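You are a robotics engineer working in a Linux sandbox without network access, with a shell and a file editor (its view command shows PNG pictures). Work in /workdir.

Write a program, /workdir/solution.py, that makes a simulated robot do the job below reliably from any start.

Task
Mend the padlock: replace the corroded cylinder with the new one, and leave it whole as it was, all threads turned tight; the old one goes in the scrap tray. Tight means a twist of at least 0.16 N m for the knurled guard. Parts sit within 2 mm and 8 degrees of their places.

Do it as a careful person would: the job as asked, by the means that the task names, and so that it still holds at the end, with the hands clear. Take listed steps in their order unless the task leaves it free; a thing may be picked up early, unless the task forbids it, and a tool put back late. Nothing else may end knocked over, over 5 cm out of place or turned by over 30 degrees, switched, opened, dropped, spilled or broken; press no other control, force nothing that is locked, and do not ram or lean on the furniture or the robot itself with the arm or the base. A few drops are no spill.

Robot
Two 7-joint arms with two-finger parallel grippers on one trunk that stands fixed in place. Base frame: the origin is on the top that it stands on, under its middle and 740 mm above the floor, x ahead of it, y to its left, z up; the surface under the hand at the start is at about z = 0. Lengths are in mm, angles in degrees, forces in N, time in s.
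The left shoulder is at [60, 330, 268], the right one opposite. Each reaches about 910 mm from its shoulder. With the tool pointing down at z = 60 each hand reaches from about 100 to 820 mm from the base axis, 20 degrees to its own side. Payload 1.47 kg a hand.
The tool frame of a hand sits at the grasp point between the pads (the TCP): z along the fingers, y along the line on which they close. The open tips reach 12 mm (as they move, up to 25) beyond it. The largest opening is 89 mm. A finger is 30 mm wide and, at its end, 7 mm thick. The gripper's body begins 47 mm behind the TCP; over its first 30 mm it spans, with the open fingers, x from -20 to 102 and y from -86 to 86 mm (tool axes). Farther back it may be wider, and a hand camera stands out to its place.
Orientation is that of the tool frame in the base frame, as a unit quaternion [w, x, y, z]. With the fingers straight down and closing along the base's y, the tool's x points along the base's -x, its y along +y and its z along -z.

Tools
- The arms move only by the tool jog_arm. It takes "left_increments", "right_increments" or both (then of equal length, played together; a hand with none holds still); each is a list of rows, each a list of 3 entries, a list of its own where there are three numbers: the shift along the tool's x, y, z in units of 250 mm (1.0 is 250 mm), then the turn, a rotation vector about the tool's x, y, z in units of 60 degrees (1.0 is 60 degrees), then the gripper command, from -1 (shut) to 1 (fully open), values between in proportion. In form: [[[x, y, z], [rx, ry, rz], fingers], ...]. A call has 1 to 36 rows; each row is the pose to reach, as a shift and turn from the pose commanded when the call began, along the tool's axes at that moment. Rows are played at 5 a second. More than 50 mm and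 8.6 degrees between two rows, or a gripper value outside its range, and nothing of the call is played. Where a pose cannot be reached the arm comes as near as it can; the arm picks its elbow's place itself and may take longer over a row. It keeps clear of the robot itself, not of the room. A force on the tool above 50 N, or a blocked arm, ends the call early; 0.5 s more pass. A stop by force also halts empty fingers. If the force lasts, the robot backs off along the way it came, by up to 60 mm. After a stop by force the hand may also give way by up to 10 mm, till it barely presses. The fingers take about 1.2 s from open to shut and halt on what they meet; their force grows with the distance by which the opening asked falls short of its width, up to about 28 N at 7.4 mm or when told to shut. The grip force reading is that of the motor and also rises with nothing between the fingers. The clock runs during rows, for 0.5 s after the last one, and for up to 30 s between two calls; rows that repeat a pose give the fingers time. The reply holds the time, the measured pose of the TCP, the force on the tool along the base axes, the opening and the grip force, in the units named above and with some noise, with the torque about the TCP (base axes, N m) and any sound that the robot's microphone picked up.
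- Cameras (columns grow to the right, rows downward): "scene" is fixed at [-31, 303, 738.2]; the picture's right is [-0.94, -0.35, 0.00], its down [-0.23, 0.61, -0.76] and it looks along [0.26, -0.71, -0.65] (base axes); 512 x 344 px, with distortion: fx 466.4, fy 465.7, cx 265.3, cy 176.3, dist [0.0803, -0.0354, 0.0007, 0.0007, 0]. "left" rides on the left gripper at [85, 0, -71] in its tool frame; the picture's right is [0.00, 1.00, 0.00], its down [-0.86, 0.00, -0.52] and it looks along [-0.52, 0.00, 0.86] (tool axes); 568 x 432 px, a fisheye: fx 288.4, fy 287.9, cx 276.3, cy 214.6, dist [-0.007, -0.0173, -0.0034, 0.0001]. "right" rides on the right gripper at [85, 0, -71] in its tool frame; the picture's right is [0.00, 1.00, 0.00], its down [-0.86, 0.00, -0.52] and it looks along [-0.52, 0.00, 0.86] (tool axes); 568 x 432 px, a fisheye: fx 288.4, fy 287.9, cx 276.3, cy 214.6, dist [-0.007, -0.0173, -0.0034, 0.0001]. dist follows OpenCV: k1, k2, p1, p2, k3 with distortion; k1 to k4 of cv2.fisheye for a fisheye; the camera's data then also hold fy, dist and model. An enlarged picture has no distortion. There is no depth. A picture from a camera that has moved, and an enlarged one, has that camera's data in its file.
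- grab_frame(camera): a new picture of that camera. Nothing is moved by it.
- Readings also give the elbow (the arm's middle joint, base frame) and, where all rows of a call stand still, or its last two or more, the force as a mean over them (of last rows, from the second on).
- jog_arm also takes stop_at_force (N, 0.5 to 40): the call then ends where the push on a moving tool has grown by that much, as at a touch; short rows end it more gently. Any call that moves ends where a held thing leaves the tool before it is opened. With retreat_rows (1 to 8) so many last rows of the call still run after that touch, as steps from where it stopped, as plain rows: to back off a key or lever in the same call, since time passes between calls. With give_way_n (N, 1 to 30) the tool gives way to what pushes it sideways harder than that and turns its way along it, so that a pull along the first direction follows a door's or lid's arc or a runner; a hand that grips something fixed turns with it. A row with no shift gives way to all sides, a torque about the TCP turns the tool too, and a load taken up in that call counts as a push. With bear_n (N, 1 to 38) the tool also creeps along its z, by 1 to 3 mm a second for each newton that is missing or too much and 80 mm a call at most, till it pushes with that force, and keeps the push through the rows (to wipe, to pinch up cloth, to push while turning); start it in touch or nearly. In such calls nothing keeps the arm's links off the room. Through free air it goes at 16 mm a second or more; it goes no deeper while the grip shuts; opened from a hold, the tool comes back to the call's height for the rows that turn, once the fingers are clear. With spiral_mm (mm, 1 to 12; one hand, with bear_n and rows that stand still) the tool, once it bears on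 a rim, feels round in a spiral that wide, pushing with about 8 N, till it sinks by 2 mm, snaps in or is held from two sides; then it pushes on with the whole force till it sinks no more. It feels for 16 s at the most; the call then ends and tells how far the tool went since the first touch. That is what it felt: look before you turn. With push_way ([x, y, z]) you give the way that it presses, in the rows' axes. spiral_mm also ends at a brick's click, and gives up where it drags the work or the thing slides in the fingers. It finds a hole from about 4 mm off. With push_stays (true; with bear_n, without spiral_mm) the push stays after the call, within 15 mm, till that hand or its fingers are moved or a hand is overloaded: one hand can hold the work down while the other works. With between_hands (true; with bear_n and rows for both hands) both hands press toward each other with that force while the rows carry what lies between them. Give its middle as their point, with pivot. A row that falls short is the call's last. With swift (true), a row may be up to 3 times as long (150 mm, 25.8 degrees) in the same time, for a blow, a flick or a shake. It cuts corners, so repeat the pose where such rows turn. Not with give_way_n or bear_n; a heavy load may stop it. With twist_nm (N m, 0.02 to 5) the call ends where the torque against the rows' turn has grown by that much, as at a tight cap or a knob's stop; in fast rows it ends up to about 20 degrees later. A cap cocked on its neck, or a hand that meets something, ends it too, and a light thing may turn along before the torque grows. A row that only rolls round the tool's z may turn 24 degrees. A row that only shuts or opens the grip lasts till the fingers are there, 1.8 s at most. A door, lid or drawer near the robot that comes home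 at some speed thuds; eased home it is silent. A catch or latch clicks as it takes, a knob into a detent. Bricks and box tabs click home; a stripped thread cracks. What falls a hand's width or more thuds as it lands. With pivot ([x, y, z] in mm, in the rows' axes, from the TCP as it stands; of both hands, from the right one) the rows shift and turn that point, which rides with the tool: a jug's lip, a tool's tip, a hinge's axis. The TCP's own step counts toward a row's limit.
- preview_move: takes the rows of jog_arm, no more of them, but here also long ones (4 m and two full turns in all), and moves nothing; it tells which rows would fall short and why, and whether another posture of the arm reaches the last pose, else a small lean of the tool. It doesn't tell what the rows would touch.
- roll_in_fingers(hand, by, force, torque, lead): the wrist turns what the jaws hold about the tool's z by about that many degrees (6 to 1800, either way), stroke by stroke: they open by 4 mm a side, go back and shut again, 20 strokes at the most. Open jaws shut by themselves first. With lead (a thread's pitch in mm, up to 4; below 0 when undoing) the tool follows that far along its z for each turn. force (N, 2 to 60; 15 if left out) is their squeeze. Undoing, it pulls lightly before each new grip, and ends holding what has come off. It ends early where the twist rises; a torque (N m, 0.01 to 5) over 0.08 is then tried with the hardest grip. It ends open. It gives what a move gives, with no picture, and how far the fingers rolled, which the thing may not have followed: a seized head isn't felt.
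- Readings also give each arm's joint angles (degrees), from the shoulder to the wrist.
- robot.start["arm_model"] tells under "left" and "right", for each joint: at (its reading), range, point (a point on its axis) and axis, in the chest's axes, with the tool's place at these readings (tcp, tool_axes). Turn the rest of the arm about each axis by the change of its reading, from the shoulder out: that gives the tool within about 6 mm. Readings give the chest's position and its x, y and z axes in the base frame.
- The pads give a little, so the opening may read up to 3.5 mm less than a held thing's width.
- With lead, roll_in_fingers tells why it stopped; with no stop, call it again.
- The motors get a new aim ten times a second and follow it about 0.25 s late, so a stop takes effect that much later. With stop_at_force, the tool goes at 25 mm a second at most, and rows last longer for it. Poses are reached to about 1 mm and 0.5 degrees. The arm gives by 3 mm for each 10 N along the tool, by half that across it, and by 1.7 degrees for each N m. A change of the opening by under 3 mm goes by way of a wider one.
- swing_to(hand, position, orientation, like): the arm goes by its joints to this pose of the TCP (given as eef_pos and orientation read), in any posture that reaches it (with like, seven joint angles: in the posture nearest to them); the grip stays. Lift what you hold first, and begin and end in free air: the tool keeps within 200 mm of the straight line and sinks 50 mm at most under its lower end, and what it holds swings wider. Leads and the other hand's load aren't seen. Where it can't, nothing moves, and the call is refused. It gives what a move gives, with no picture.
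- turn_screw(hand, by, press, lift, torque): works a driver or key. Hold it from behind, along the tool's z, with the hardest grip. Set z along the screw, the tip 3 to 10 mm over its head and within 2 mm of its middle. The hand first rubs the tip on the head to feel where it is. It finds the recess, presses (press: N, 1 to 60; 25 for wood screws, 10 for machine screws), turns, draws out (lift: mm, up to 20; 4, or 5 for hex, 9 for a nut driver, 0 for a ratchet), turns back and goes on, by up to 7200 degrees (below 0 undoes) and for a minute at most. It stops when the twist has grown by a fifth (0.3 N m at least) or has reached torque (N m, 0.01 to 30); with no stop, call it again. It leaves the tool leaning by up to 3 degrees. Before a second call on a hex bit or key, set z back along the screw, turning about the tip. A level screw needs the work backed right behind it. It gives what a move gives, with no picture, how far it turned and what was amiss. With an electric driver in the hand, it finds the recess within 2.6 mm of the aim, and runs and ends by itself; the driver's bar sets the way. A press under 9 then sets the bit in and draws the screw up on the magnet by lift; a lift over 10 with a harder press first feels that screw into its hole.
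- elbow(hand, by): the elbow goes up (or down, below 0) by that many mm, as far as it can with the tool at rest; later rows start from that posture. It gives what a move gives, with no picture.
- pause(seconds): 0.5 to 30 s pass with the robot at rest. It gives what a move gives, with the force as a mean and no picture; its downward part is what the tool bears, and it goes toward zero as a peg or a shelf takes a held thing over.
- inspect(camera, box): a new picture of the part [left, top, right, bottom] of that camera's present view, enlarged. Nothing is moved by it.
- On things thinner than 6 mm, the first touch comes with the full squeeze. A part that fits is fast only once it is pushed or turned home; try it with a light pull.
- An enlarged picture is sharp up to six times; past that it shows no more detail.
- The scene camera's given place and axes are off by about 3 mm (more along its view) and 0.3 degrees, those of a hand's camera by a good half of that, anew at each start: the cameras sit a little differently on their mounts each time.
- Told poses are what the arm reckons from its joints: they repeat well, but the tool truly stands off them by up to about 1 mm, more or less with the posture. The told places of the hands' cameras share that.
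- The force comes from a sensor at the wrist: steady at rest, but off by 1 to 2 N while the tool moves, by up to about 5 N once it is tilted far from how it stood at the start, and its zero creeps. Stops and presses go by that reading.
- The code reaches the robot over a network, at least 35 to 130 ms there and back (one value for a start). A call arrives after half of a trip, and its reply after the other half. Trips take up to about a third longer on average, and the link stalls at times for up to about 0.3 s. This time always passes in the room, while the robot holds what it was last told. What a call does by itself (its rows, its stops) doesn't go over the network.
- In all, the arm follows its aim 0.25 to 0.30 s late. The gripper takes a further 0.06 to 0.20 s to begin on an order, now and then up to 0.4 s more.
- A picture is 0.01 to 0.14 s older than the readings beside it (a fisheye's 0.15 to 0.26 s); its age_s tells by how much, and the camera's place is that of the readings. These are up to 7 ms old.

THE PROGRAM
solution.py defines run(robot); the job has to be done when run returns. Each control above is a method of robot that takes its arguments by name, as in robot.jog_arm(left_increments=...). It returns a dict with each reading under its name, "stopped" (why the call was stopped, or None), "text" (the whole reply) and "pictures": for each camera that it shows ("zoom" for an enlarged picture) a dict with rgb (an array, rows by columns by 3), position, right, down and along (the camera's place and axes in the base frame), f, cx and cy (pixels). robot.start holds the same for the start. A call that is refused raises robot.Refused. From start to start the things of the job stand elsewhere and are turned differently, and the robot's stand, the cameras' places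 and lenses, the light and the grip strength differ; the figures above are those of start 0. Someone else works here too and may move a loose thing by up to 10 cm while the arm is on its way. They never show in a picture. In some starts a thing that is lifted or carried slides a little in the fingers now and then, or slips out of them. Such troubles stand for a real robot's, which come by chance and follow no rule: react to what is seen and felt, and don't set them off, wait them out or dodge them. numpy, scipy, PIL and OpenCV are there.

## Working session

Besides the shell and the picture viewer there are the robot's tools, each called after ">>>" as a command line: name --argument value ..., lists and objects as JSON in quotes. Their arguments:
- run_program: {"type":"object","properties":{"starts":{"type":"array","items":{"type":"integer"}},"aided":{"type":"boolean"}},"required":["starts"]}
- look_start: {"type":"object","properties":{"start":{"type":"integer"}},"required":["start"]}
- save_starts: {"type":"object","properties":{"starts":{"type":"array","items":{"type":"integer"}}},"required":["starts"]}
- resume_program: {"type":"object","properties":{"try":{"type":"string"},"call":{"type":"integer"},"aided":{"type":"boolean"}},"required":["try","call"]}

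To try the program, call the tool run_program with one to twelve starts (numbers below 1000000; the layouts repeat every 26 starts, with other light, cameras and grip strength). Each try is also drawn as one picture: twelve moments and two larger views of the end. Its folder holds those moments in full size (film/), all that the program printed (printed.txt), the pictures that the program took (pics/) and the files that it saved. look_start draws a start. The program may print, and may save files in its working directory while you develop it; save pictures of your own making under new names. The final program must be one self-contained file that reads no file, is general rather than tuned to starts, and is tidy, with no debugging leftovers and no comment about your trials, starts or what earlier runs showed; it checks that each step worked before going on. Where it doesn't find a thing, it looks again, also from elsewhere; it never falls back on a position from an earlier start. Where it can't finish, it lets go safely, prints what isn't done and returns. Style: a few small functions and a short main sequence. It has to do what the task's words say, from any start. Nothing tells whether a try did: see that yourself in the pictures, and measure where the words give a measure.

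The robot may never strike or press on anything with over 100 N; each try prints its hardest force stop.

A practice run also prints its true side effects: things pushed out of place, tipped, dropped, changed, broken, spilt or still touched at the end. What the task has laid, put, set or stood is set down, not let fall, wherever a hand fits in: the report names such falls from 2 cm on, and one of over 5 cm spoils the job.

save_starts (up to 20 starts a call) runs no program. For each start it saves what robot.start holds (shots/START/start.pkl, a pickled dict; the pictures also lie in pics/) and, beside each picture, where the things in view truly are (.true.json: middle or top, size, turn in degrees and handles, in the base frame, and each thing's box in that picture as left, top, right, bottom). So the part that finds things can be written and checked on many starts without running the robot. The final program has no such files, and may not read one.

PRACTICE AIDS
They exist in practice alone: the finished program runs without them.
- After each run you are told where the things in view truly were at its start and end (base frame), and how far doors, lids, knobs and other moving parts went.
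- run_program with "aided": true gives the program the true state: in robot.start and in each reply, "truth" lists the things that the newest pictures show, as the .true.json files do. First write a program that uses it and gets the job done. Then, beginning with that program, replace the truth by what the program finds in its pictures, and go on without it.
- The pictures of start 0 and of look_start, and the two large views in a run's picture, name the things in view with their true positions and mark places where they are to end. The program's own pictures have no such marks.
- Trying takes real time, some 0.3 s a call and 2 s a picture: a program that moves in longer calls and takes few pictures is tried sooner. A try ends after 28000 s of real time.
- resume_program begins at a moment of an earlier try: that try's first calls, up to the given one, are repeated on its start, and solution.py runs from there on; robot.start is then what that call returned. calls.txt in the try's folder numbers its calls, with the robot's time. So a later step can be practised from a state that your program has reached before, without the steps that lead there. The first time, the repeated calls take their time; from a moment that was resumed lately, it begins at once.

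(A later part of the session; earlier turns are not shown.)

View /workdir/dev/a.png

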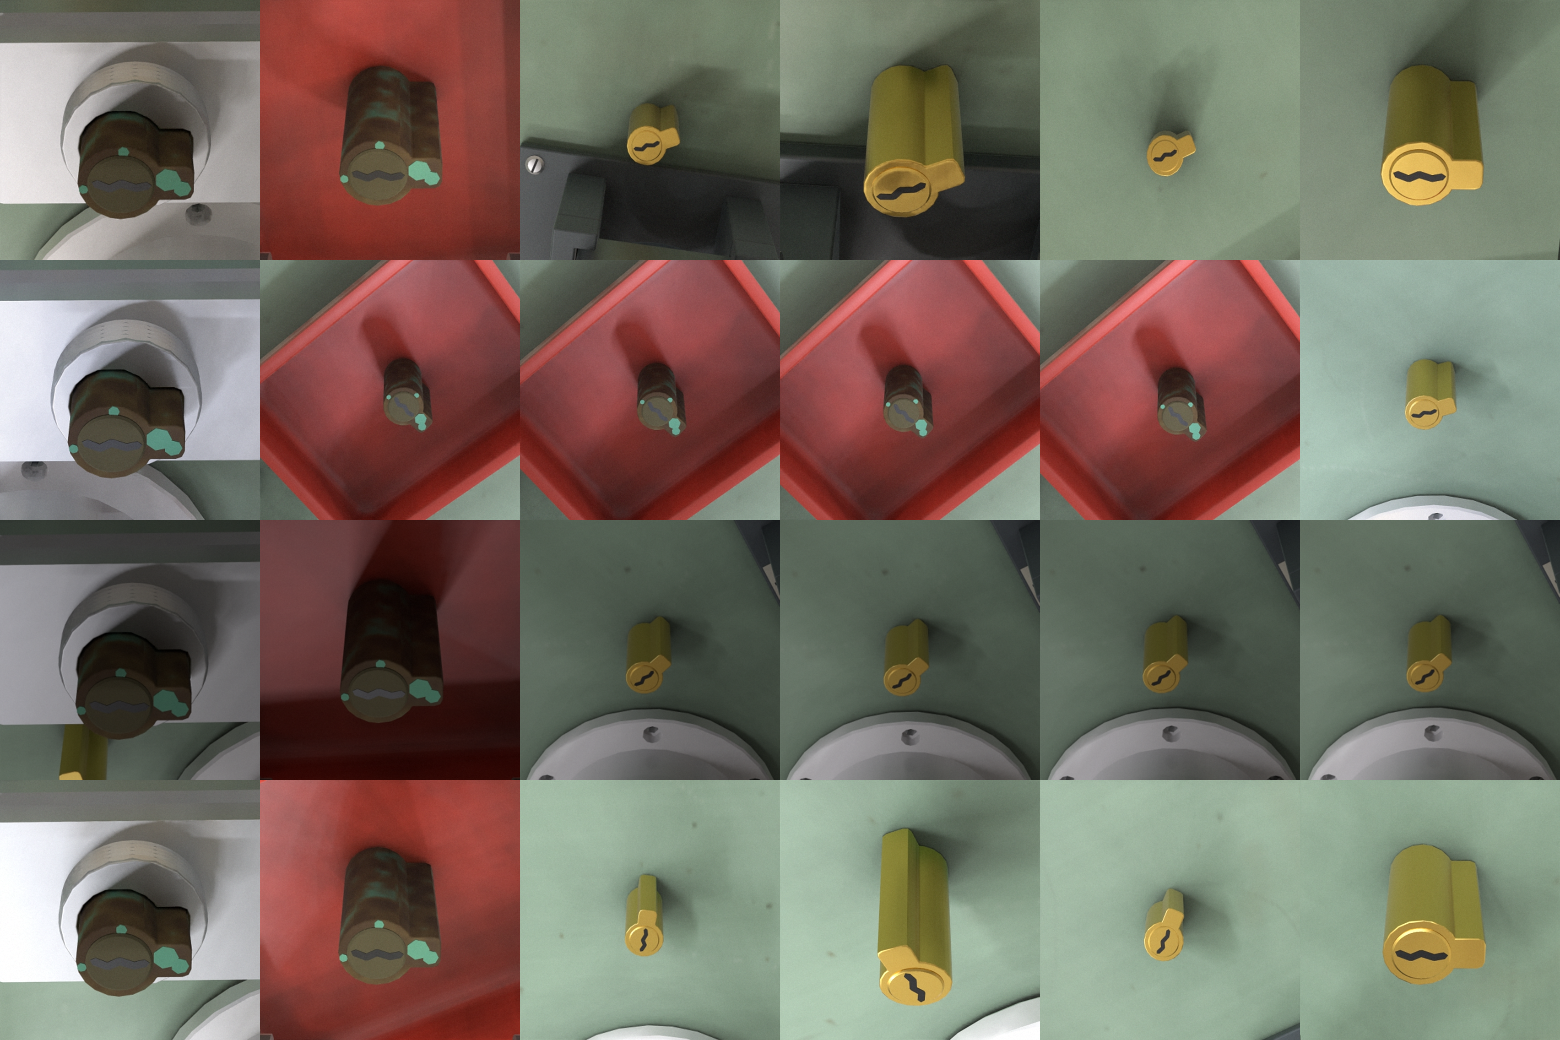

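```bash
cd /workdir && ls && cat dev/build.sh && wc -l src/*.py && cat src/1_shapes.py src/2_view.py
```

```text
dev
pics
runs
shots
solution.py
src
start0
cd /workdir; cat src/[0-9]*.py > solution.py; python3 -c "import ast;ast.parse(open('solution.py').read())"
  188 src/1_shapes.py
  133 src/2_view.py
  166 src/3_arm.py
  115 src/4_bench.py
  160 src/5_moves.py
  173 src/6_steps.py
  178 src/7_padlock.py
  137 src/8_main.py
 1250 total
"""Mend the padlock with the right arm and its hand camera.

The cover and the guard come off and are stood on free table, the corroded cylinder goes into
the scrap tray, and the new cylinder, the guard and the cover go on. Things are found by colour
and measured by fitting their outlines to enlarged pictures. Poses are 4 x 4 matrices in the
base frame, in mm and degrees.
"""
from collections import namedtuple
from itertools import product

import cv2
import numpy as np
from numpy.linalg import inv, norm
from scipy import ndimage
from scipy.spatial.transform import Rotation

SHOULDER = np.array([60.0, -330.0, 268.0])
POLE = np.array([-25.0, 0.0, 0.0])
OPEN = 89.0
PITCH = 1.5
TIGHT = 0.16
SEEN = 0.55


    """A step did not work out, and may be tried again."""


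# ---------------------------------------------------------------- poses

def pose(at=(0, 0, 0), turn=(0, 0, 0)):
    """A shift and a rotation vector as a matrix."""
    matrix = np.eye(4)
    matrix[:3, :3] = Rotation.from_rotvec(turn, degrees=True).as_matrix()
    matrix[:3, 3] = at
    return matrix


def about(axis, degrees):
    return pose(turn=np.eye(3)["xyz".index(axis)] * degrees)


def up(height):
    return pose((0, 0, height))


def downward(at, yaw, lean=0.0):
    """The tool pointing down, its camera's side toward yaw; a positive lean lowers that side."""
    return pose(at) @ about("z", yaw) @ about("y", lean) @ about("x", 180)


def moved(matrix, points):
    return np.asarray(points, float) @ matrix[:3, :3].T + matrix[:3, 3]


def turn_of(matrix):
    return Rotation.from_matrix(matrix[:3, :3]).as_rotvec(degrees=True)


def heading(vector):
    return np.degrees(np.arctan2(vector[1], vector[0]))


def wrapped(degrees):
    return (degrees + 180) % 360 - 180


def apart(a, b):
    """The distance and the angle between two poses."""
    return norm(a[:3, 3] - b[:3, 3]), norm(turn_of(inv(a) @ b))


# ---------------------------------------------------------------- shapes

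def circle(radius, x=0.0, y=0.0, start=0.0, end=350.0, count=36):
    angles = np.radians(np.linspace(start, end, count))
    return np.c_[x + radius * np.cos(angles), y + radius * np.sin(angles)]


def oblong(length, width, radius):
    x, y = length / 2 - radius, width / 2 - radius
    corners = ((x, y), (-x, y), (-x, -y), (x, -y))
    return np.vstack([circle(radius, *at, 90 * k, 90 * k + 90, 4) for k, at in enumerate(corners)])


def keyhole(radius, rib):
    """The cylinder's section: a round with a rib toward +x."""
    gap, end = np.degrees(np.arcsin(rib / radius)), radius + 2.5
    tip = [[end - 0.8, -rib], [end, 0.8 - rib], [end, rib - 0.8], [end - 0.8, rib]]
    return np.vstack([circle(radius, -2.5, 0, gap, 360 - gap, 28), tip])


def dotted(starts, ends, step=1.5):
    """Evenly spaced points on line segments, and the direction at each."""
    points, ways = [], []
    for a, b in zip(np.asarray(starts, float), np.asarray(ends, float)):
        count = max(1, round(norm(b - a) / step))
        points += [a + (b - a) * (k + 0.5) / count for k in range(count)]
        ways += [(b - a) / norm(b - a)] * count
    return np.array(points), np.array(ways)


def ring(outline, z):
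    corners = np.c_[outline, np.full(len(outline), z)]
    return dotted(corners, np.roll(corners, -1, axis=0))


class Shape:
    """An upright prism with the rims of holes or bosses on its top and bottom."""

    def __init__(self, outline, bottom, top, above=(), below=()):
        self.low = np.r_[outline.min(0), bottom]
        self.high = np.r_[outline.max(0), top]
        self.top, self.bottom = ring(outline, top), ring(outline, bottom)
        self.above = [ring(*rim) for rim in above]
        self.below = [ring(*rim) for rim in below]
        self.corners = np.vstack([self.top[0], self.bottom[0]])

    def edges(self, eye):
        """Points and directions of the edges seen from eye, in the shape's own frame."""
        points, ways = self.top
        facing = np.cross(eye - points, ways)[:, 2] > 0
        faces = ((self.top, self.above, eye[2] > self.high[2]),
                 (self.bottom, self.below, eye[2] < self.low[2]))
        seen = []
        for (dots, _), rims, shown in faces:
            seen += [(dots[facing | shown], ways[facing | shown])] + rims * bool(shown)
        side = np.cross(eye, points)[:, 2] / norm(points[:, :2] - eye[:2], axis=1)
        flanks = [side.argmin(), side.argmax()]
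        seen.append(dotted(self.bottom[0][flanks], points[flanks]))
        return np.vstack([dots for dots, _ in seen]), np.vstack([way for _, way in seen])


def tip_reach(opening):
    """How far the fingertips stand beyond the TCP; they swing on links."""
    return np.sqrt(55.0 ** 2 - (opening / 2 - 8.9) ** 2) - 30.0


class Fingers:
    """The outline of the open fingers as their camera sees it, in the tool frame."""

    @staticmethod
    def edges(_eye):
        lines = np.array([[[15, 3, -1.85], [15, 6, -1.85]], [[15, 7.7, -4], [15, 7.7, -15]],
                          [[10, 0, -2], [-7, 0, -2]], [[-14.3, 0, -7], [-14.3, 0, -28]]])
        lines = lines + [0, OPEN / 2 - 0.1, tip_reach(OPEN)]
        lines = np.vstack([lines, lines * [1, -1, 1]])
        return dotted(lines[:, 0], lines[:, 1], 0.7)


def hand_boxes(opening):
    """Boxes round the links, the body, the camera, the wrist and the fingers (tool frame)."""
    pad, tip = opening / 2, tip_reach(opening)
    boxes = [[[-20, -pad - 42, -90], [20, pad + 42, tip - 50]], [[-38, -62, -150], [38, 62, -70]],
             [[20, -24, -125], [104, 24, -47]], [[-52, -52, -210], [52, 52, -150]],
             [[-95, -95, -295], [95, 95, -210]]]
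    for side, (thick, end) in product((-1, 1), ((8, 0), (13, 18), (26, 36))):
        near, far = sorted((side * pad, side * (pad + thick)))
        boxes.append([[-15, near, tip - 55], [15, far, tip - end]])
    return np.array(boxes, float)


# width: between the pads; bite: how far the fingertips reach down it; seat: its middle over the
# body's top; period: the turn after which it looks the same; turns: those at which it has a side
# to be gripped by or to lie on
Part = namedtuple("Part", "name shape colour width bite seat period turns")
CYLINDER = Shape(keyhole(7.5, 3.4), -17, 17, above=[(circle(5.7, -2.5), 17)])
CYLINDER_TURNS = tuple(turn for turn in np.arange(0, 360, 22.5) if turn % 90 != 45)
COVER = Part("weather cover",
             Shape(oblong(64, 40, 4), -17, 17, above=[(circle(8.75), 17)],
                   below=[(oblong(60.6, 36.6, 2.5), -17)]),
             "yellow", 64, 24, 9, 180, range(0, 360, 90))
GUARD = Part("knurled guard",
             Shape(circle(16.9), -11.5, 11.5, above=[(circle(9.45), 11.5)],
                   below=[(circle(13.6), -11.5)]),
             "dull", 34, 18, 11.5, 15, range(0, 360, 30))
OLD = Part("corroded cylinder", CYLINDER, "dull", 20, 10.5, 3, 360, CYLINDER_TURNS)
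NEW = Part("new cylinder", CYLINDER, "yellow", 20, 18, 3, 360, CYLINDER_TURNS)
TRAY = Part("scrap tray",
            Shape(oblong(114, 89, 11), 13, 15, above=[(oblong(105, 80, 7.5), 15)]),
            "red", 89, 0, 0, 180, ())
BODY = Shape(oblong(60, 35.6, 3.5), -8, 0, above=[(circle(13.4), 8), (keyhole(7.95, 4), 8)])
BODY_TOP = 100.0
BODY_SCREEN = (((-29, -17, -90), (29, 17, -1)), ((-11, -11, -1), (11, 11, 7)))
# length, width and height of the cradle's plate and cheeks, the body, its spigot and its boss
BODY_BLOCKS = ((112, 62, 7), (82, 50, 66), (64, 40, 92), (60, 36, BODY_TOP), (22, 22, 108))


# ---------------------------------------------------------------- pictures

# share: how much of the outline lies on edges; dots: how many points of it are in sight
Fit = namedtuple("Fit", "at share dots")


def in_the_way(eye, points, frame, boxes):
    """Which points lie behind boxes that are given in frame."""
    start, ends = moved(inv(frame), eye), moved(inv(frame), points)
    cuts = (np.asarray(boxes)[:, :, None] - start) / (ends - start + 1e-9)
    enter, leave = cuts.min(1).max(2), cuts.max(1).min(2)
    return ((enter < leave) & (enter < 1) & (leave > 0)).any(0)


class View:
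    """A picture and its camera's pose; screens are (frame, boxes) that may hide things in it."""

    def __init__(self, picture, camera, screens=()):
        self.picture, self.screens = picture, list(screens)
        self.eye, self.axes = camera[:3, 3], camera[:3, :3].T
        self.image = cv2.GaussianBlur(16 * np.sqrt(picture["rgb"].astype("f4")), (0, 0), 0.9)

    def pixels(self, points):
        camera = self.picture
        rays = (points - self.eye) @ self.axes.T
        if camera.get("model") == "fisheye":
            off = norm(rays[..., :2], axis=-1, keepdims=True) + 1e-9
            angle = np.minimum(np.arctan2(off, rays[..., 2:]), 1.4)
            flat = rays[..., :2] / off * angle * np.polyval([*camera["dist"][::-1], 1], angle ** 2)
        else:
            flat = rays[..., :2] / np.maximum(rays[..., 2:], 1e-3)
        return flat * [camera["f"], camera.get("fy", camera["f"])] + [camera["cx"], camera["cy"]]

    def scale(self, point):
        """Pixels for each mm at this point."""
        return self.picture["f"] / ((point - self.eye) @ self.axes[2])

    def shows(self, points):
        pixels = self.pixels(points)
        shown = ((pixels > 3) & (pixels < np.array(self.image.shape[1::-1]) - 4)).all(1)
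        for frame, boxes in self.screens:
            shown &= ~in_the_way(self.eye, points, frame, boxes)
        return shown

    def outline(self, shape, at):
        """The shape's visible edge points (own frame), with their pixels and normals."""
        points, ways = shape.edges(moved(inv(at), self.eye))
        shown = self.shows(moved(at, points))
        points, ways = points[shown], ways[shown]
        pixels = self.pixels(moved(at, points))
        along = self.pixels(moved(at, points + 0.1 * ways)) - pixels
        return points, pixels, along[:, ::-1] * [1, -1] / (norm(along, axis=1)[:, None] + 1e-9)


def sample(image, pixels):
    """The image at pixels of any array shape, interpolated."""
    flat = pixels.reshape(len(pixels), -1, 2).astype("f4")
    values = cv2.remap(image, flat, None, cv2.INTER_LINEAR, borderMode=cv2.BORDER_REPLICATE)
    return values.reshape(*pixels.shape[:-1], -1)


def nearest_edges(view, pixels, normals, window):
    """Offset and strength of the best edge on each normal."""
    steps = np.arange(-np.ceil(window) - 1, np.ceil(window) + 1.1, 0.5)
    along = normals[:, None, None, ::-1] * [1, -1] * np.arange(-2, 3)[:, None]
    probes = pixels[:, None, None] + normals[:, None, None] * steps[:, None, None] + along
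    profile = sample(view.image, probes).mean(2)
    slope, steps = norm(profile[:, 2:] - profile[:, :-2], axis=2), steps[1:-1]
    best = np.clip((slope * np.exp(-(steps / window) ** 2)).argmax(1), 1, len(steps) - 2)
    before, peak, after = (slope[np.arange(len(best)), best + k] for k in (-1, 0, 1))
    bend = np.minimum(before - 2 * peak + after, -1e-6)
    return steps[best] + np.clip(0.25 * (before - after) / bend, -1, 1), peak


def scan(view, shape, guesses, offsets):
    """Each guess at the offset where its outline lies best on edges, best guess first."""
    blur = 0.45 * view.scale(guesses[0][:3, 3])
    soft = cv2.GaussianBlur(view.image, (0, 0), blur)
    gy, gx = np.array(np.gradient(soft, axis=(0, 1))) * blur
    tensor = np.dstack([(gx * gx).sum(2), 2 * (gx * gy).sum(2), (gy * gy).sum(2)])
    found = []
    for guess in guesses:
        points, _, normals = (part[::2] for part in view.outline(shape, guess))
        if len(points) < 15:
            continue
        there = sample(tensor, view.pixels(moved(guess, points)[:, None] + offsets))
        weights = np.c_[normals[:, 0] ** 2, normals.prod(1), normals[:, 1] ** 2]
        across = np.sqrt(np.abs((there * weights[:, None]).sum(2)))
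        along = np.sqrt(np.abs(there[..., 0] + there[..., 2] - across ** 2))
        score = ((across - along) / (across + along + 3)).mean(0)
        found.append((score.max(), pose(offsets[score.argmax()]) @ guess))
    return [at for _, at in sorted(found, key=lambda entry: -entry[0])]


def fit(view, shape, guess, play, frame=np.eye(4)):
    """Pull the outline onto the edges; play is the expected shift and turn along frame's axes."""
    axes, play = frame[:3, :3], np.asarray(play, float)
    scale, change = view.scale(guess[:3, 3]), np.zeros(6)

    def placed(amounts):
        shift, turn = (amounts * play).reshape(2, 3) @ axes.T
        return pose(guess[:3, 3] + shift, turn) @ pose(-guess[:3, 3]) @ guess

    for reach in (1.6, 1.2, 0.8, 0.6, 0.4, 0.4, 0.4):
        points, pixels, normals = view.outline(shape, placed(change))
        if len(points) < 30:
            return Fit(guess, 0.0, 0)
        window = max(1.5, reach * scale)
        offsets, strength = nearest_edges(view, pixels, normals, window)
        nudged = [view.pixels(moved(placed(change + step), points)) for step in np.eye(6) / 100]
        slopes = 100 * ((nudged - pixels) * normals).sum(2)
        weights = (strength > 1.5) / (1 + (3 * offsets / window) ** 2) * 20 / len(points)
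        weighted = slopes * weights / max(0.5, 0.1 * scale) ** 2
        change += np.linalg.solve(weighted @ slopes.T + np.eye(6), weighted @ offsets - change)
    _, pixels, normals = view.outline(shape, placed(change))
    offsets, strength = nearest_edges(view, pixels, normals, max(4.0, 1.2 * scale))
    on_edge = (strength > 2) & (abs(offsets) < max(1.0, 0.3 * scale))
    return Fit(placed(change), on_edge.mean(), len(on_edge))


def grid(reach, step, axes=np.eye(3)[:2]):
    """Offsets in the plane of two axes."""
    steps = np.arange(-reach, reach + step / 2, step)
    return np.array(list(product(steps, steps))) @ axes


def measure(view, shape, guesses, offsets, play, frame=np.eye(4)):
    """The best fit that starts from the most promising guesses."""
    fits = [fit(view, shape, at, play, frame) for at in scan(view, shape, guesses, offsets)[:6]]
    fits.append(fit(view, shape, guesses[0], play, frame))
    return max(fits, key=lambda found: found.share)
```

```bash
cd /workdir && cat src/3_arm.py src/4_bench.py
```

```text
# ---------------------------------------------------------------- the arm

def line(a, b, step=30.0):
    """Poses on the straight way from a to b, short enough to be rows."""
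    distance, angle = apart(a, b)
    count = int(max(distance / step, angle / 7.5)) + 1
    turn = turn_of(b @ inv(a))
    return [pose(a[:3, 3] + (b - a)[:3, 3] * s, turn * s) @ pose(-a[:3, 3]) @ a
            for s in np.arange(1, count + 1) / count]


def polar(tool):
    """A tool pose as radius and bearing from the shoulder, height, wrist roll and lean."""
    out = tool[:3, 3] - SHOULDER
    roll = wrapped(heading(tool[:3, 1]) + 90 - heading(out))
    return np.array([norm(out[:2]), heading(out), tool[2, 3], roll,
                     -np.degrees(np.arcsin(tool[2, 0]))])


def from_polar(radius, bearing, height, roll=0.0, lean=0.0):
    at = moved(about("z", bearing), [radius, 0, height]) + [*SHOULDER[:2], 0]
    return downward(at, bearing + roll, lean)


def arc(a, b):
    """Poses on the way from a to b that leads round the arm's own column."""
    start, end = polar(a), polar(b)
    radial, bearing, rise, roll, lean = end - start
    length = norm([radial, np.radians(bearing) * max(start[0], end[0]), rise])
    count = int(max(length / 30, norm([bearing + roll, lean]) / 7)) + 1
    return [from_polar(*start + (end - start) * k / count) for k in range(1, count)] + [b]


def wrist_room(tool):
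    """How far the wrist stays from the shoulder; the elbow cannot fold much under 125 mm."""
    out = moved(tool, [0, 0, -247]) - SHOULDER
    along = out @ tool[:3, 2]
    return np.hypot(along, norm(out - along * tool[:3, 2]) - 76)


def swing(robot, hand, tool, **options):
    x, y, z, w = Rotation.from_matrix(tool[:3, :3]).as_quat().tolist()
    return robot.swing_to(hand=hand, position=tool[:3, 3].tolist(), orientation=[w, x, y, z],
                          **options)


class Arm:
    """The right arm: its readings, its moves, its camera and the part that it holds."""

    def __init__(self, robot):
        self.robot, self.opening = robot, OPEN
        self.part = self.hold = None
        self.camera = pose((85, 0, -71), (0, -31.13, 0)) @ about("z", 90)
        self.lens = robot.grab_frame(camera="right")["pictures"]["right"]
        self.note(robot.start)

    def note(self, reply):
        w, x, y, z = reply["right_orientation"]
        self.at = pose(reply["right_eef_pos"], Rotation.from_quat([x, y, z, w]).as_rotvec(True))
        self.force = np.array(reply.get("right_mean force", reply["right_ft_force"]))
        self.twist = reply["right_ft_torque"][2]
        self.width, self.stopped = reply["right_grip_width"], reply["stopped"]
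        self.time, self.reply = reply["time_s"], reply  # DEV
        if self.part and (self.width < 12 or "left the tool" in (self.stopped or "")):
            part, self.part = self.part, None
            raise Again(f"the {part.name} slipped out of the fingers")

    def rows(self, poses):
        fingers = float(np.clip(2 * self.opening / OPEN - 1, -1, 1))
        steps = [inv(self.at) @ tool for tool in poses]
        return [[(step[:3, 3] / 250).tolist(), (turn_of(step) / 60).tolist(), fingers]
                for step in steps]

    def jog(self, poses, **options):
        """Pass through the poses; tells whether the end was reached without a stop."""
        while poses:
            poses = line(self.at, poses[0], 40) + poses[1:]
            self.note(self.robot.jog_arm(right_increments=self.rows(poses[:20]), **options))
            if self.stopped and "as much as was asked" not in self.stopped:  # DEV
                log(self, "stop:", self.stopped[:100])  # DEV
            if self.stopped:
                return False
            poses = poses[20:]
        return True

    def go(self, tool, step=30.0, **options):
        return self.jog(line(self.at, tool, step), **options)

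    def rest(self):
        self.note(self.robot.pause(seconds=0.5))

    def touch(self, depth, force=3):
        """Go down gently by this much at most; tells whether something was met."""
        return not self.go(up(-depth) @ self.at, 2, stop_at_force=force)

    def settle(self, tool):
        """Take up what the joints lag behind their aim."""
        for _ in range(4):
            distance, angle = apart(self.at, tool)
            if distance < 0.35 and angle < 0.35:
                break
            self.go(pose(0.4 * (self.at - tool)[:3, 3]) @ tool)

    def fingers(self, opening):
        self.opening = min(opening, OPEN)
        self.jog([self.at])

    def release(self, gap=14):
        self.part = None
        self.fingers(self.width + gap)

    def load(self):
        """The box round the held part in the tool frame, if there is one."""
        if not self.part:
            return []
        corners = moved(self.hold, self.part.shape.corners)
        return [[corners.min(0), corners.max(0)]]

    def reaches(self, poses):
        rows = self.rows(poses[::-1][::len(poses) // 30 + 1][::-1])
        try:
            return "fall short" not in self.robot.preview_move(right_increments=rows)["text"]
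        except self.robot.Refused:
            return False

    def view(self, picture):
        screens = [(self.at, hand_boxes(self.width)[5:])]
        return View(picture, self.at @ self.camera,
                    screens + [(self.at, [box]) for box in self.load()])

    def look(self):
        self.rest()
        return self.view(self.robot.grab_frame(camera="right")["pictures"]["right"])

    def zoom(self, point, radius):
        """An enlarged picture of a ball round the point."""
        self.rest()
        whole, size = self.view(self.lens), np.array(self.lens["rgb"].shape[1::-1])
        half = max(40, self.lens["f"] * radius / norm(point - whole.eye))
        middle = np.clip(whole.pixels(point), 0, size)
        box = np.r_[np.maximum(middle - half, 0), np.minimum(middle + half, size)].astype(int)
        picture = self.robot.inspect(camera="right", box=box.tolist())["pictures"]["zoom"]
        if picture["along"] @ whole.axes[2] < 0.9995:  # DEV
            log(self, "RE-AIMED", box)  # DEV
        return self.view(picture)

    def calibrate(self):
        """Find how the camera sits on its mount, from where it sees the open fingers."""
        view = self.zoom(self.at[:3, 3], 57)
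        view.screens.clear()
        guesses = [pose(depth * view.axes[2]) @ self.at for depth in (0, -4, 4)]
        found = measure(view, Fingers, guesses, grid(5, 0.5, view.axes[:2]), [3, 3, 3, 0, 0, 0],
                        self.at)
        if found.share > 0.8:
            self.camera = inv(found.at) @ self.at @ self.camera
        log(self, "camera", self.camera[:3, 3] - [85, 0, -71], found.share)  # DEV
        return found.share > 0.8


def log(arm, *words):  # DEV
    np.set_printoptions(suppress=True, precision=1, linewidth=200)  # DEV
    words = [f"{w[:3, 3]}{(turn_of(w) if w[2, 2] > -0.7 else turn_of(w @ about('x', 180))).round(1)}{'v' * bool(w[2, 2] <= -0.7)}" if getattr(w, "shape", 0) == (4, 4) else round(w, 2) if isinstance(w, float) else w for w in words]  # DEV
    with open("log.txt", "a") as file:  # DEV
        print(f"{arm.time:.0f}", *words, file=file)  # DEV
# DEV
# DEV
# ---------------------------------------------------------------- the bench

CELL = 3.0
CELLS = np.dstack(np.meshgrid(np.arange(-60, 520, CELL), np.arange(-780, 30, CELL), [0],
                              indexing="ij"))
NEAR = norm(CELLS[..., :2] - [200, -330], axis=2) < 220


def colours(view, height):
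    """Masks over the cells, seen at this height: bare table, yellow and red."""
    points = CELLS + [0, 0, height]
    rgb = np.log(sample(view.image, view.pixels(points)) ** 2 / 256 + 6)
    tint = rgb[..., [0, 2]] - rgb[..., 1:2]
    shown = view.shows(points.reshape(-1, 3)).reshape(NEAR.shape)
    counts, *bins = np.histogram2d(*tint[NEAR & shown].T, bins=100, range=[[-1, 1]] * 2)
    peak = np.unravel_index(ndimage.gaussian_filter(counts, 1.5).argmax(), counts.shape)
    red, blue = np.moveaxis(tint - [bins[0][peak[0]] + 0.01, bins[1][peak[1]] + 0.01], 2, 0)
    tinted = shown & (abs(red + blue) < 0.17) & (abs(red - blue) < 0.22)
    usual = ndimage.gaussian_filter(rgb[..., 1] * tinted, 7) / (
        ndimage.gaussian_filter(1.0 * tinted, 7) + 1e-9)
    return {"table": tinted & (abs(rgb[..., 1] - usual) < 0.27),
            "yellow": shown & (red - blue > 0.6) & (blue < -0.2) & (red < 0.85),
            "red": shown & (red > 0.7) & (blue > -0.15)}


def block(frame, length, width, height):
    """Points that fill a block standing on the table under frame."""
    sides = [np.linspace(-size / 2, size / 2, int(size / 8) + 2) for size in (length, width)]
    points = list(product(*sides, np.linspace(0, height, int(height / 10) + 2)))
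    return moved(up(-frame[2, 3]) @ frame, points)


def within(frame, length, width):
    """The cells under a rectangle."""
    local = abs(moved(inv(frame), CELLS))
    return (local[..., 0] < length / 2) & (local[..., 1] < width / 2)


def patches(mask):
    """The connected pieces of a mask, largest first."""
    labels, _ = ndimage.label(mask)
    sizes = np.bincount(labels[mask])
    return [labels == k for k in np.argsort(-sizes)[:60] if sizes[k]]


def opened(mask, cells):
    return ndimage.binary_opening(mask, np.ones((cells, cells)))


class Bench:
    """A map of the table from several views: what is free, and how high the rest may stand."""

    def __init__(self, views, body):
        self.views = views
        self.fixed = norm(CELLS[..., :2] - SHOULDER[:2], axis=2) < 68
        if body is not None:
            self.fixed |= within(body, 124, 74)
        bare = np.any([colours(view, 0)["table"] for view in views], axis=0)
        self.free = patches(opened(~opened(~bare, 2), 3) | self.fixed)[0] & ~self.fixed
        self.room = ndimage.distance_transform_edt(self.free) * CELL
        raised = [colours(view, 17) for view in views]
        self.votes = {name: sum(masks[name].astype(int) for masks in raised)
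                      for name in ("yellow", "red")}
        self.beyond = np.cumsum(self.free[::-1], axis=0)[::-1] == 0
        self.leaflet = self.find_leaflet()
        self.loose = ~self.free & ~self.fixed & (self.leaflet == 0)
        self.obstacles = np.zeros((0, 3))

    def find_leaflet(self):
        """How far each cell lies behind the foot of the leaning leaflets."""
        x = CELLS[..., 0]
        board = self.beyond & (x > 250) & (self.votes["yellow"] + self.votes["red"] == 0)
        foot = np.where(board & self.free.any(0), x, x.max()).min(0)
        return np.maximum(x - ndimage.median_filter(foot, 9) + CELL, 0)

    def blobs(self, part):
        """Middles of the patches that could be this part."""
        if part.colour == "dull":
            coloured = self.votes["yellow"] + self.votes["red"] > 1
            mask = opened(self.loose & ~coloured, 3 if part is GUARD else 2)
        else:
            mask = self.loose & (self.votes[part.colour] > 0)
        area = np.prod((part.shape.high - part.shape.low)[:2]) / CELL ** 2
        return [CELLS[patch].mean(0) for patch in patches(mask)
                if area / 6 < patch.sum() < area * 5]

    def taken_by(self, part, at):
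        """The cells round a part, and those that it hides in the nearest view."""
        eye = min((view.eye for view in self.views), key=lambda eye: norm(eye - at[:3, 3]))
        box = [part.shape.low - 5, part.shape.high + 5]
        hidden = in_the_way(eye, CELLS.reshape(-1, 3), at, [box]).reshape(NEAR.shape)
        return hidden | (norm(CELLS[..., :2] - at[:2, 3], axis=2) < norm(part.shape.high) + 8)

    def set_obstacles(self, solids, spared=False):
        """Points on all that the hand must not meet: the solids, and the cells not spared."""
        heights = np.where(spared, 0, 1.4 * self.leaflet + 36.0 * self.loose)
        tops = np.dstack([CELLS[..., :2], np.minimum(heights, 270)])[::2, ::2]
        tops = tops[tops[..., 2] > 0]
        self.obstacles = np.vstack([tops, tops[tops[:, 2] == 36] - [0, 0, 18], *solids])

    def clearance(self, tool, opening, load=()):
        """The least distance from the hand, and the boxes of its load, to an obstacle."""
        points = self.obstacles[self.obstacles[:, 2] > tool[2, 3] - 100]
        points = moved(inv(tool), points[norm(points[:, :2] - tool[:2, 3], axis=1) < 300])
        boxes = np.array([*hand_boxes(opening), *load])[:, :, None]
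        gaps = np.maximum(np.maximum(boxes[:, 0] - points, points - boxes[:, 1]), 0)
        return np.sqrt((gaps ** 2).sum(2).min(initial=1600.0))


def over_table(tool, opening):
    """The height of the hand's lowest corner."""
    corners = [corner for box in hand_boxes(opening) for corner in product(*box.T)]
    return moved(tool, corners)[:, 2].min()
```

```bash
cd /workdir && cat src/5_moves.py src/6_steps.py
```

```text
# ---------------------------------------------------------------- getting about and finding

# the shifts and turns by which a pose may differ from its guess
RESTING = [3, 3, 0.4, 0.15, 0.15, 8]
SEATED = [2, 2, 0.4, 0.3, 0.3, 2]
HELD = [2, 0.3, 2, 0.5, 4, 3]
SURVEYS = ((-50, 0, 50), (-85, -25, 25, 80))


class Job:
    """What is known so far: the table's map, the padlock, what is on it and where the rest is."""

    def __init__(self, robot):
        self.arm = Arm(robot)
        self.bench = self.body = self.stroke_ends = None
        self.places, self.mounted = {}, [OLD, GUARD, COVER]

    def seat(self, part):
        return self.body @ up(part.seat)

    def map_obstacles(self, spared=False):
        solids = [block(pose(SHOULDER), 70, 70, 330), block(pose(SHOULDER), 100, 100, 20),
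                  block(pose(POLE), 110, 110, 450)]
        if self.body is not None:
            solids += [block(self.body, *size) for size in BODY_BLOCKS]
            solids += [moved(self.seat(part), part.shape.corners) for part in self.mounted]
        self.bench.set_obstacles(solids, spared)


def route(job, goal, beyond=()):
    """The lowest clear way to the goal, if the arm can go it and on to the poses beyond."""
    arm = job.arm
    low = min(arm.at[2, 3], goal[2, 3])
    for height in [low] + [z for z in (115, 150, 185, 230, 280, 330) if z > low + 10]:
        start, end = (up(max(0, height - tool[2, 3])) @ tool for tool in (arm.at, goal))
        across = arc(start, end)
        if job.bench and any(job.bench.clearance(tool, arm.width, arm.load()) < 18
                             for tool in across):
            continue
        way = line(arm.at, start) + [start] + across + [end] + line(end, goal)
        if arm.reaches(way + list(beyond)):
            return way
    return None


def travel(job, goal, way=None):
    arm, way = job.arm, way or route(job, goal)
    if not way:
        raise Again("there is no clear way for the arm")
    if arm.jog(way) and apart(arm.at, goal)[0] > 3:
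        arm.go(goal)
    if apart(arm.at, goal)[0] > 3:
        log(arm, "short", arm.at, goal, arm.stopped)  # DEV
        raise Again("the arm did not get to its goal")


def strain(job, tool, opening):
    """How awkward a pose is for the hand and the arm; infinite where it will not do."""
    room, roll = wrist_room(tool), abs(polar(tool)[3])
    if room < 85 or roll > 170 or over_table(tool, opening) < 1.5:
        return np.inf
    clearance = min(job.bench.clearance(up(z) @ tool, opening) for z in (0, 25))
    if clearance < 4:
        return np.inf
    return max(0, 16 - clearance) * 1.5 + max(0, 140 - room) / 5 + max(0, roll - 45) / 20


def approach(job, options, rise):
    """Go to hover over the cheapest of the (cost, tool pose) options that the arm can reach."""
    options = sorted((option for option in options if option[0] < np.inf), key=lambda o: o[0])
    for cost, tool in options[:60]:
        way = route(job, up(rise) @ tool, [up(rise / 2) @ tool, tool])
        log(job.arm, "option", len(options), cost, tool, polar(tool), wrist_room(tool), bool(way))  # DEV
        if way:
            travel(job, up(rise) @ tool, way)
            return tool
    raise Again("there is no pose that the arm can reach")


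def survey(job, bearings=SURVEYS[0]):
    """Map the table from above, from several sides."""
    arm, views = job.arm, []
    for bearing in sorted(bearings, reverse=bool(polar(arm.at)[1] > 0)):
        travel(job, from_polar(200, bearing, 330))
        views.append(arm.look())
    job.bench = Bench(views, job.body)
    job.map_obstacles()


def resting(part, at):
    """The pose, raised or lowered till the part just touches the table."""
    return up(-moved(at, part.shape.corners)[:, 2].min()) @ at


def stances(part, spot):
    """The ways in which the part can stand or lie at a spot, but for turning it end for end."""
    step, place = 12 if part.shape is CYLINDER else 6, pose((*spot[:2], 0))
    lying = [resting(part, about("x", 90) @ about("z", turn)) for turn in part.turns
             if turn < part.period]
    return ([place @ about("z", yaw) @ up(part.shape.high[2])
             for yaw in range(0, part.period, step)]
            + [place @ about("z", yaw) @ at for at in lying for yaw in range(0, 180, step)])


def twins(part, at):
    """The poses that look the same as this one."""
    return [at @ about("z", yaw) for yaw in range(0, 360, part.period)]


def lies(at):
    return abs(at[2, 2]) < 0.5


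def look_for(job, part, guesses, reach, play=RESTING):
    """Fit a resting part, either end up, to a picture taken from where the hand is."""
    view = job.arm.zoom(guesses[0][:3, 3], norm(part.shape.high) + reach)
    if job.body is not None:
        view.screens.append((job.body, BODY_SCREEN))
    found = measure(view, part.shape, guesses, grid(reach, 1.0), play)
    other = fit(view, part.shape, found.at @ about("x", 180), play)
    log(job.arm, "see", part.name, found.at, found.share, found.dots, "flipped", other.share, other.dots)  # DEV
    flipped = other.dots * (other.share - 0.35) > found.dots * (found.share - 0.35) + 3
    return other if flipped else found


def see(job, part, guesses, reach=6):
    """The pose of a part that has to be near the guesses."""
    found = look_for(job, part, guesses, reach)
    if found.share < SEEN:
        raise Again(f"the {part.name} is not where it was expected")
    return found.at


def look_closer(job, part, at):
    """Look again from near by; at a lying part along its axis, to tell its top from its bottom."""
    bearing = polar(at)[1]
    yaws = heading(at[:3, 2]) + np.array([0, 180]) if lies(at) else bearing + np.array([0, 45, -45])
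    views = [pose(at[:3, 3]) @ about("z", yaw) @ downward((60 * lies(at), 0, z), 0)
             for yaw in yaws for z in (130, 190, 270)]
    approach(job, [(strain(job, tool, OPEN) + tool[2, 3] / 20, tool) for tool in views], 0)
    return look_for(job, part, [at] + stances(part, at[:3, 3]), 6)


def find(job, part):
    """Look for a part on the table, nearest to its last place first."""
    for bearings in SURVEYS:
        survey(job, bearings)
        last = job.places.get(part, job.body)[:3, 3]
        for spot in sorted(job.bench.blobs(part), key=lambda spot: norm(spot - last))[:6]:
            radius, bearing = polar(pose(spot))[:2]
            travel(job, from_polar(np.clip(radius, 200, 260), np.clip(bearing, -95, 95), 280))
            found = look_for(job, part, stances(part, spot), 12)
            if found.share > 0.38 and (found.share < 0.62 or lies(found.at)):
                found = look_closer(job, part, found.at)
            if found.share > SEEN:
                job.places[part] = found.at
                return found.at
    raise Again(f"the {part.name} was not found")


# ---------------------------------------------------------------- taking and setting down

def plain_grip(part):
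    """The tool's pose in the part's frame for fitting it: upright, closing along its x."""
    return downward((0, 0, part.shape.high[2] - part.bite + tip_reach(part.width)), 90)


def span(part, hold):
    """The held part's least and greatest y in the tool frame."""
    across = moved(hold, part.shape.corners)[:, 1]
    return across.min(), across.max()


def put_downs(part, hold):
    """Tool poses that rest the held part on the table, each with the quarter turns that the part
    then still lacks to stand upright."""
    upright = np.degrees(np.arctan2(-hold[0, 2], -hold[2, 2]))
    for quarters in (0, 1, -1, 2):
        lean = wrapped(upright + 90 * quarters)
        if -66 < lean < 38:
            at = downward((0, 0, 0), 0, lean) @ hold
            yield abs(quarters), resting(part, pose(-at[:3, 3]) @ at) @ inv(hold)


def deep_grips(part, at):
    """Tool poses to take a resting part by, each with a cost: least for the plain grip, then for
    those that let the part be stood upright."""
    if at[2, 2] > 0.5:
        yield from ((0, twin @ plain_grip(part)) for twin in twins(part, at))
    if lies(at):
        yaws = heading(at[:3, 2]) + np.array([0, 180])
    else:
        yaws = heading(at[:3, 0]) + 90 + np.array(part.turns)
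    for yaw, lean in product(yaws, (0, 8, -8, 15, -15, 22, 30, -30, -45, -60)):
        tool = downward(at[:3, 3], yaw, lean)
        low, high = span(part, inv(tool) @ at)
        tool = tool @ pose((0, (low + high) / 2, 5 - tip_reach(high - low)))
        tool = up(max(0, 3 - over_table(tool, 20))) @ tool
        quarters, put = min(put_downs(part, inv(tool) @ at), key=lambda option: option[0])
        tool = tool @ inv(put) @ up(max(0, 3 - over_table(put, 20))) @ put
        yield 10 + abs(lean) / 6 + 30 * quarters * (part is not OLD), tool


def grips(part, at):
    """The deep grips, and for tight places the same higher up on a part that is tall enough."""
    options = list(deep_grips(part, at))
    if at[2, 3] > 14:
        options += [(cost + 8, up(7) @ tool) for cost, tool in options]
    return options


def grasp(arm, part, at, tool):
    """Go down over the part with the fingers already open, and shut them on it."""
    low, high = span(part, inv(tool) @ at)
    if not arm.go(tool, 5, stop_at_force=5):
        raise Again(f"the fingers met something on the way to the {part.name}")
    arm.settle(tool)
    arm.fingers(0)
    log(arm, "grasp", part.name, arm.at, arm.width, high - low, arm.force, arm.reply["right_grasp_force"])  # DEV
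    if abs(arm.width - (high - low)) > 6 or arm.width < 12:
        raise Again(f"the fingers missed the {part.name}")
    arm.part, arm.hold = part, inv(arm.at) @ at
    arm.hold[1, 3] -= sum(span(part, arm.hold)) / 2


def check_hold(arm):
    """Measure how the part now sits in the fingers; tells whether it was seen there."""
    part = arm.part
    view = arm.zoom(moved(arm.at, arm.hold[:3, 3]), norm(part.shape.high) + 10)
    del view.screens[1:]
    middle = pose(arm.hold[:3, 3])
    guesses = [arm.at @ middle @ about("y", tip) @ inv(middle) @ arm.hold
               for tip in sorted(range(-24, 25, 4), key=abs)]
    found = measure(view, part.shape, guesses, grid(14, 0.8, arm.at[:3, [0, 2]].T), HELD, arm.at)
    log(arm, "hold", part.name, inv(arm.at) @ found.at, "change", inv(guesses[0]) @ found.at, found.share, arm.width)  # DEV
    if found.share > SEEN:
        arm.hold = inv(arm.at) @ found.at
    return found.share > SEEN


def holds_plainly(arm):
    """Whether the part sits in the fingers so that it can be fitted."""
    for twin in twins(arm.part, arm.hold):
        error = twin @ plain_grip(arm.part)
        if norm(error[:2, 3]) < 5 and norm(turn_of(error)) < 9:
            arm.hold = twin
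            return True
    return False


def pick_up(job, part, at):
    """Take the part from the table, after a last look from just above it."""
    arm = job.arm
    arm.fingers(part.width + 20)
    job.map_obstacles(job.bench.taken_by(part, at))
    for _ in range(4):
        tool = approach(job, [(cost + strain(job, tool, arm.opening), tool)
                              for cost, tool in grips(part, at)], 50)
        seen = see(job, part, [at] + stances(part, at[:3, 3]))
        at, planned = min(twins(part, seen), key=lambda twin: apart(twin, at)[1]), at
        if apart(at, planned)[1] < 12:
            tool = min((grip for _, grip in grips(part, at)),
                       key=lambda grip: sum(apart(pose((planned - at)[:3, 3]) @ grip, tool)))
            arm.go(up(45) @ tool)
            grasp(arm, part, at, tool)
            arm.go(up(40) @ arm.at)
            check_hold(arm)
            return
    raise Again(f"it is not clear how the {part.name} rests")


def set_down(arm, tool):
    """From above this tool pose, lower the held part till it is borne, and let go."""
    part, at = arm.part, tool @ arm.hold
    check_hold(arm)
    if apart(at @ inv(arm.hold), tool)[1] > 6:
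        raise Again(f"the {part.name} has tipped in the fingers")
    arm.go(up(12) @ at @ inv(arm.hold), 5, stop_at_force=4)
    touched = arm.touch(22)
    check_hold(arm)
    lowest, floor = (moved(place, part.shape.corners)[:, 2].min()
                     for place in (arm.at @ arm.hold, at))
    log(arm, "set down", part.name, arm.at @ arm.hold, touched, lowest - floor)  # DEV
    if not touched or abs(lowest - floor) > 3.5:
        raise Again(f"the place for the {part.name} is not as it was seen")
    arm.release()
    arm.go(up(50) @ arm.at)


def free_spots(job, part):
    """Spots on the table with room for the part and the hand, best first, each with its cost;
    the way to the new cylinder is kept open."""
    bench = job.bench
    costs = norm(CELLS - job.body[:3, 3], axis=2) / 20 - np.minimum(bench.room, 80) / 3
    for spot in bench.blobs(NEW) if part is not NEW else ():
        costs += np.maximum(200 - norm(CELLS - spot, axis=2), 0) / 8
    radius = norm(CELLS[..., :2] - SHOULDER[:2], axis=2)
    costs[(bench.room < part.width / 2 + 18) | (radius < 205)] = np.inf
    spots = zip(costs[::8, ::8].flat, CELLS[::8, ::8].reshape(-1, 3))
    return sorted(spots, key=lambda spot: spot[0])[:60]


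def stand_aside(job):
    """Set the held part on free table, as upright as can be and ready for the next grip."""
    arm, part = job.arm, job.arm.part
    opening, options = min(part.width + 20, OPEN), []
    for quarters, put in put_downs(part, arm.hold):
        nexts = sorted(deep_grips(part, put @ arm.hold), key=lambda grip: grip[0])[:2]
        for (cost, spot), roll in product(free_spots(job, part), range(-135, 136, 45)):
            place = pose(spot, (0, 0, heading(spot - SHOULDER) + roll))
            cost += 60 * quarters + abs(roll) / 45 + strain(job, place @ put, opening)
            if cost < np.inf:
                cost += min(40, *(price + strain(job, place @ grip, opening)
                                  for price, grip in nexts))
            options.append((cost, place @ put))
    tool = approach(job, options, 45)
    job.places[part] = tool @ arm.hold
    set_down(arm, tool)


def fetch(job, part):
    """Take the part from the table by the plain grip, standing it elsewhere first if need be."""
    if job.arm.part:
        survey(job)
    for _ in range(6):
        if job.arm.part:
            stand_aside(job)
        pick_up(job, part, find(job, part))
        if holds_plainly(job.arm):
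            return
    raise Again(f"there is no good grip on the {part.name}")
```

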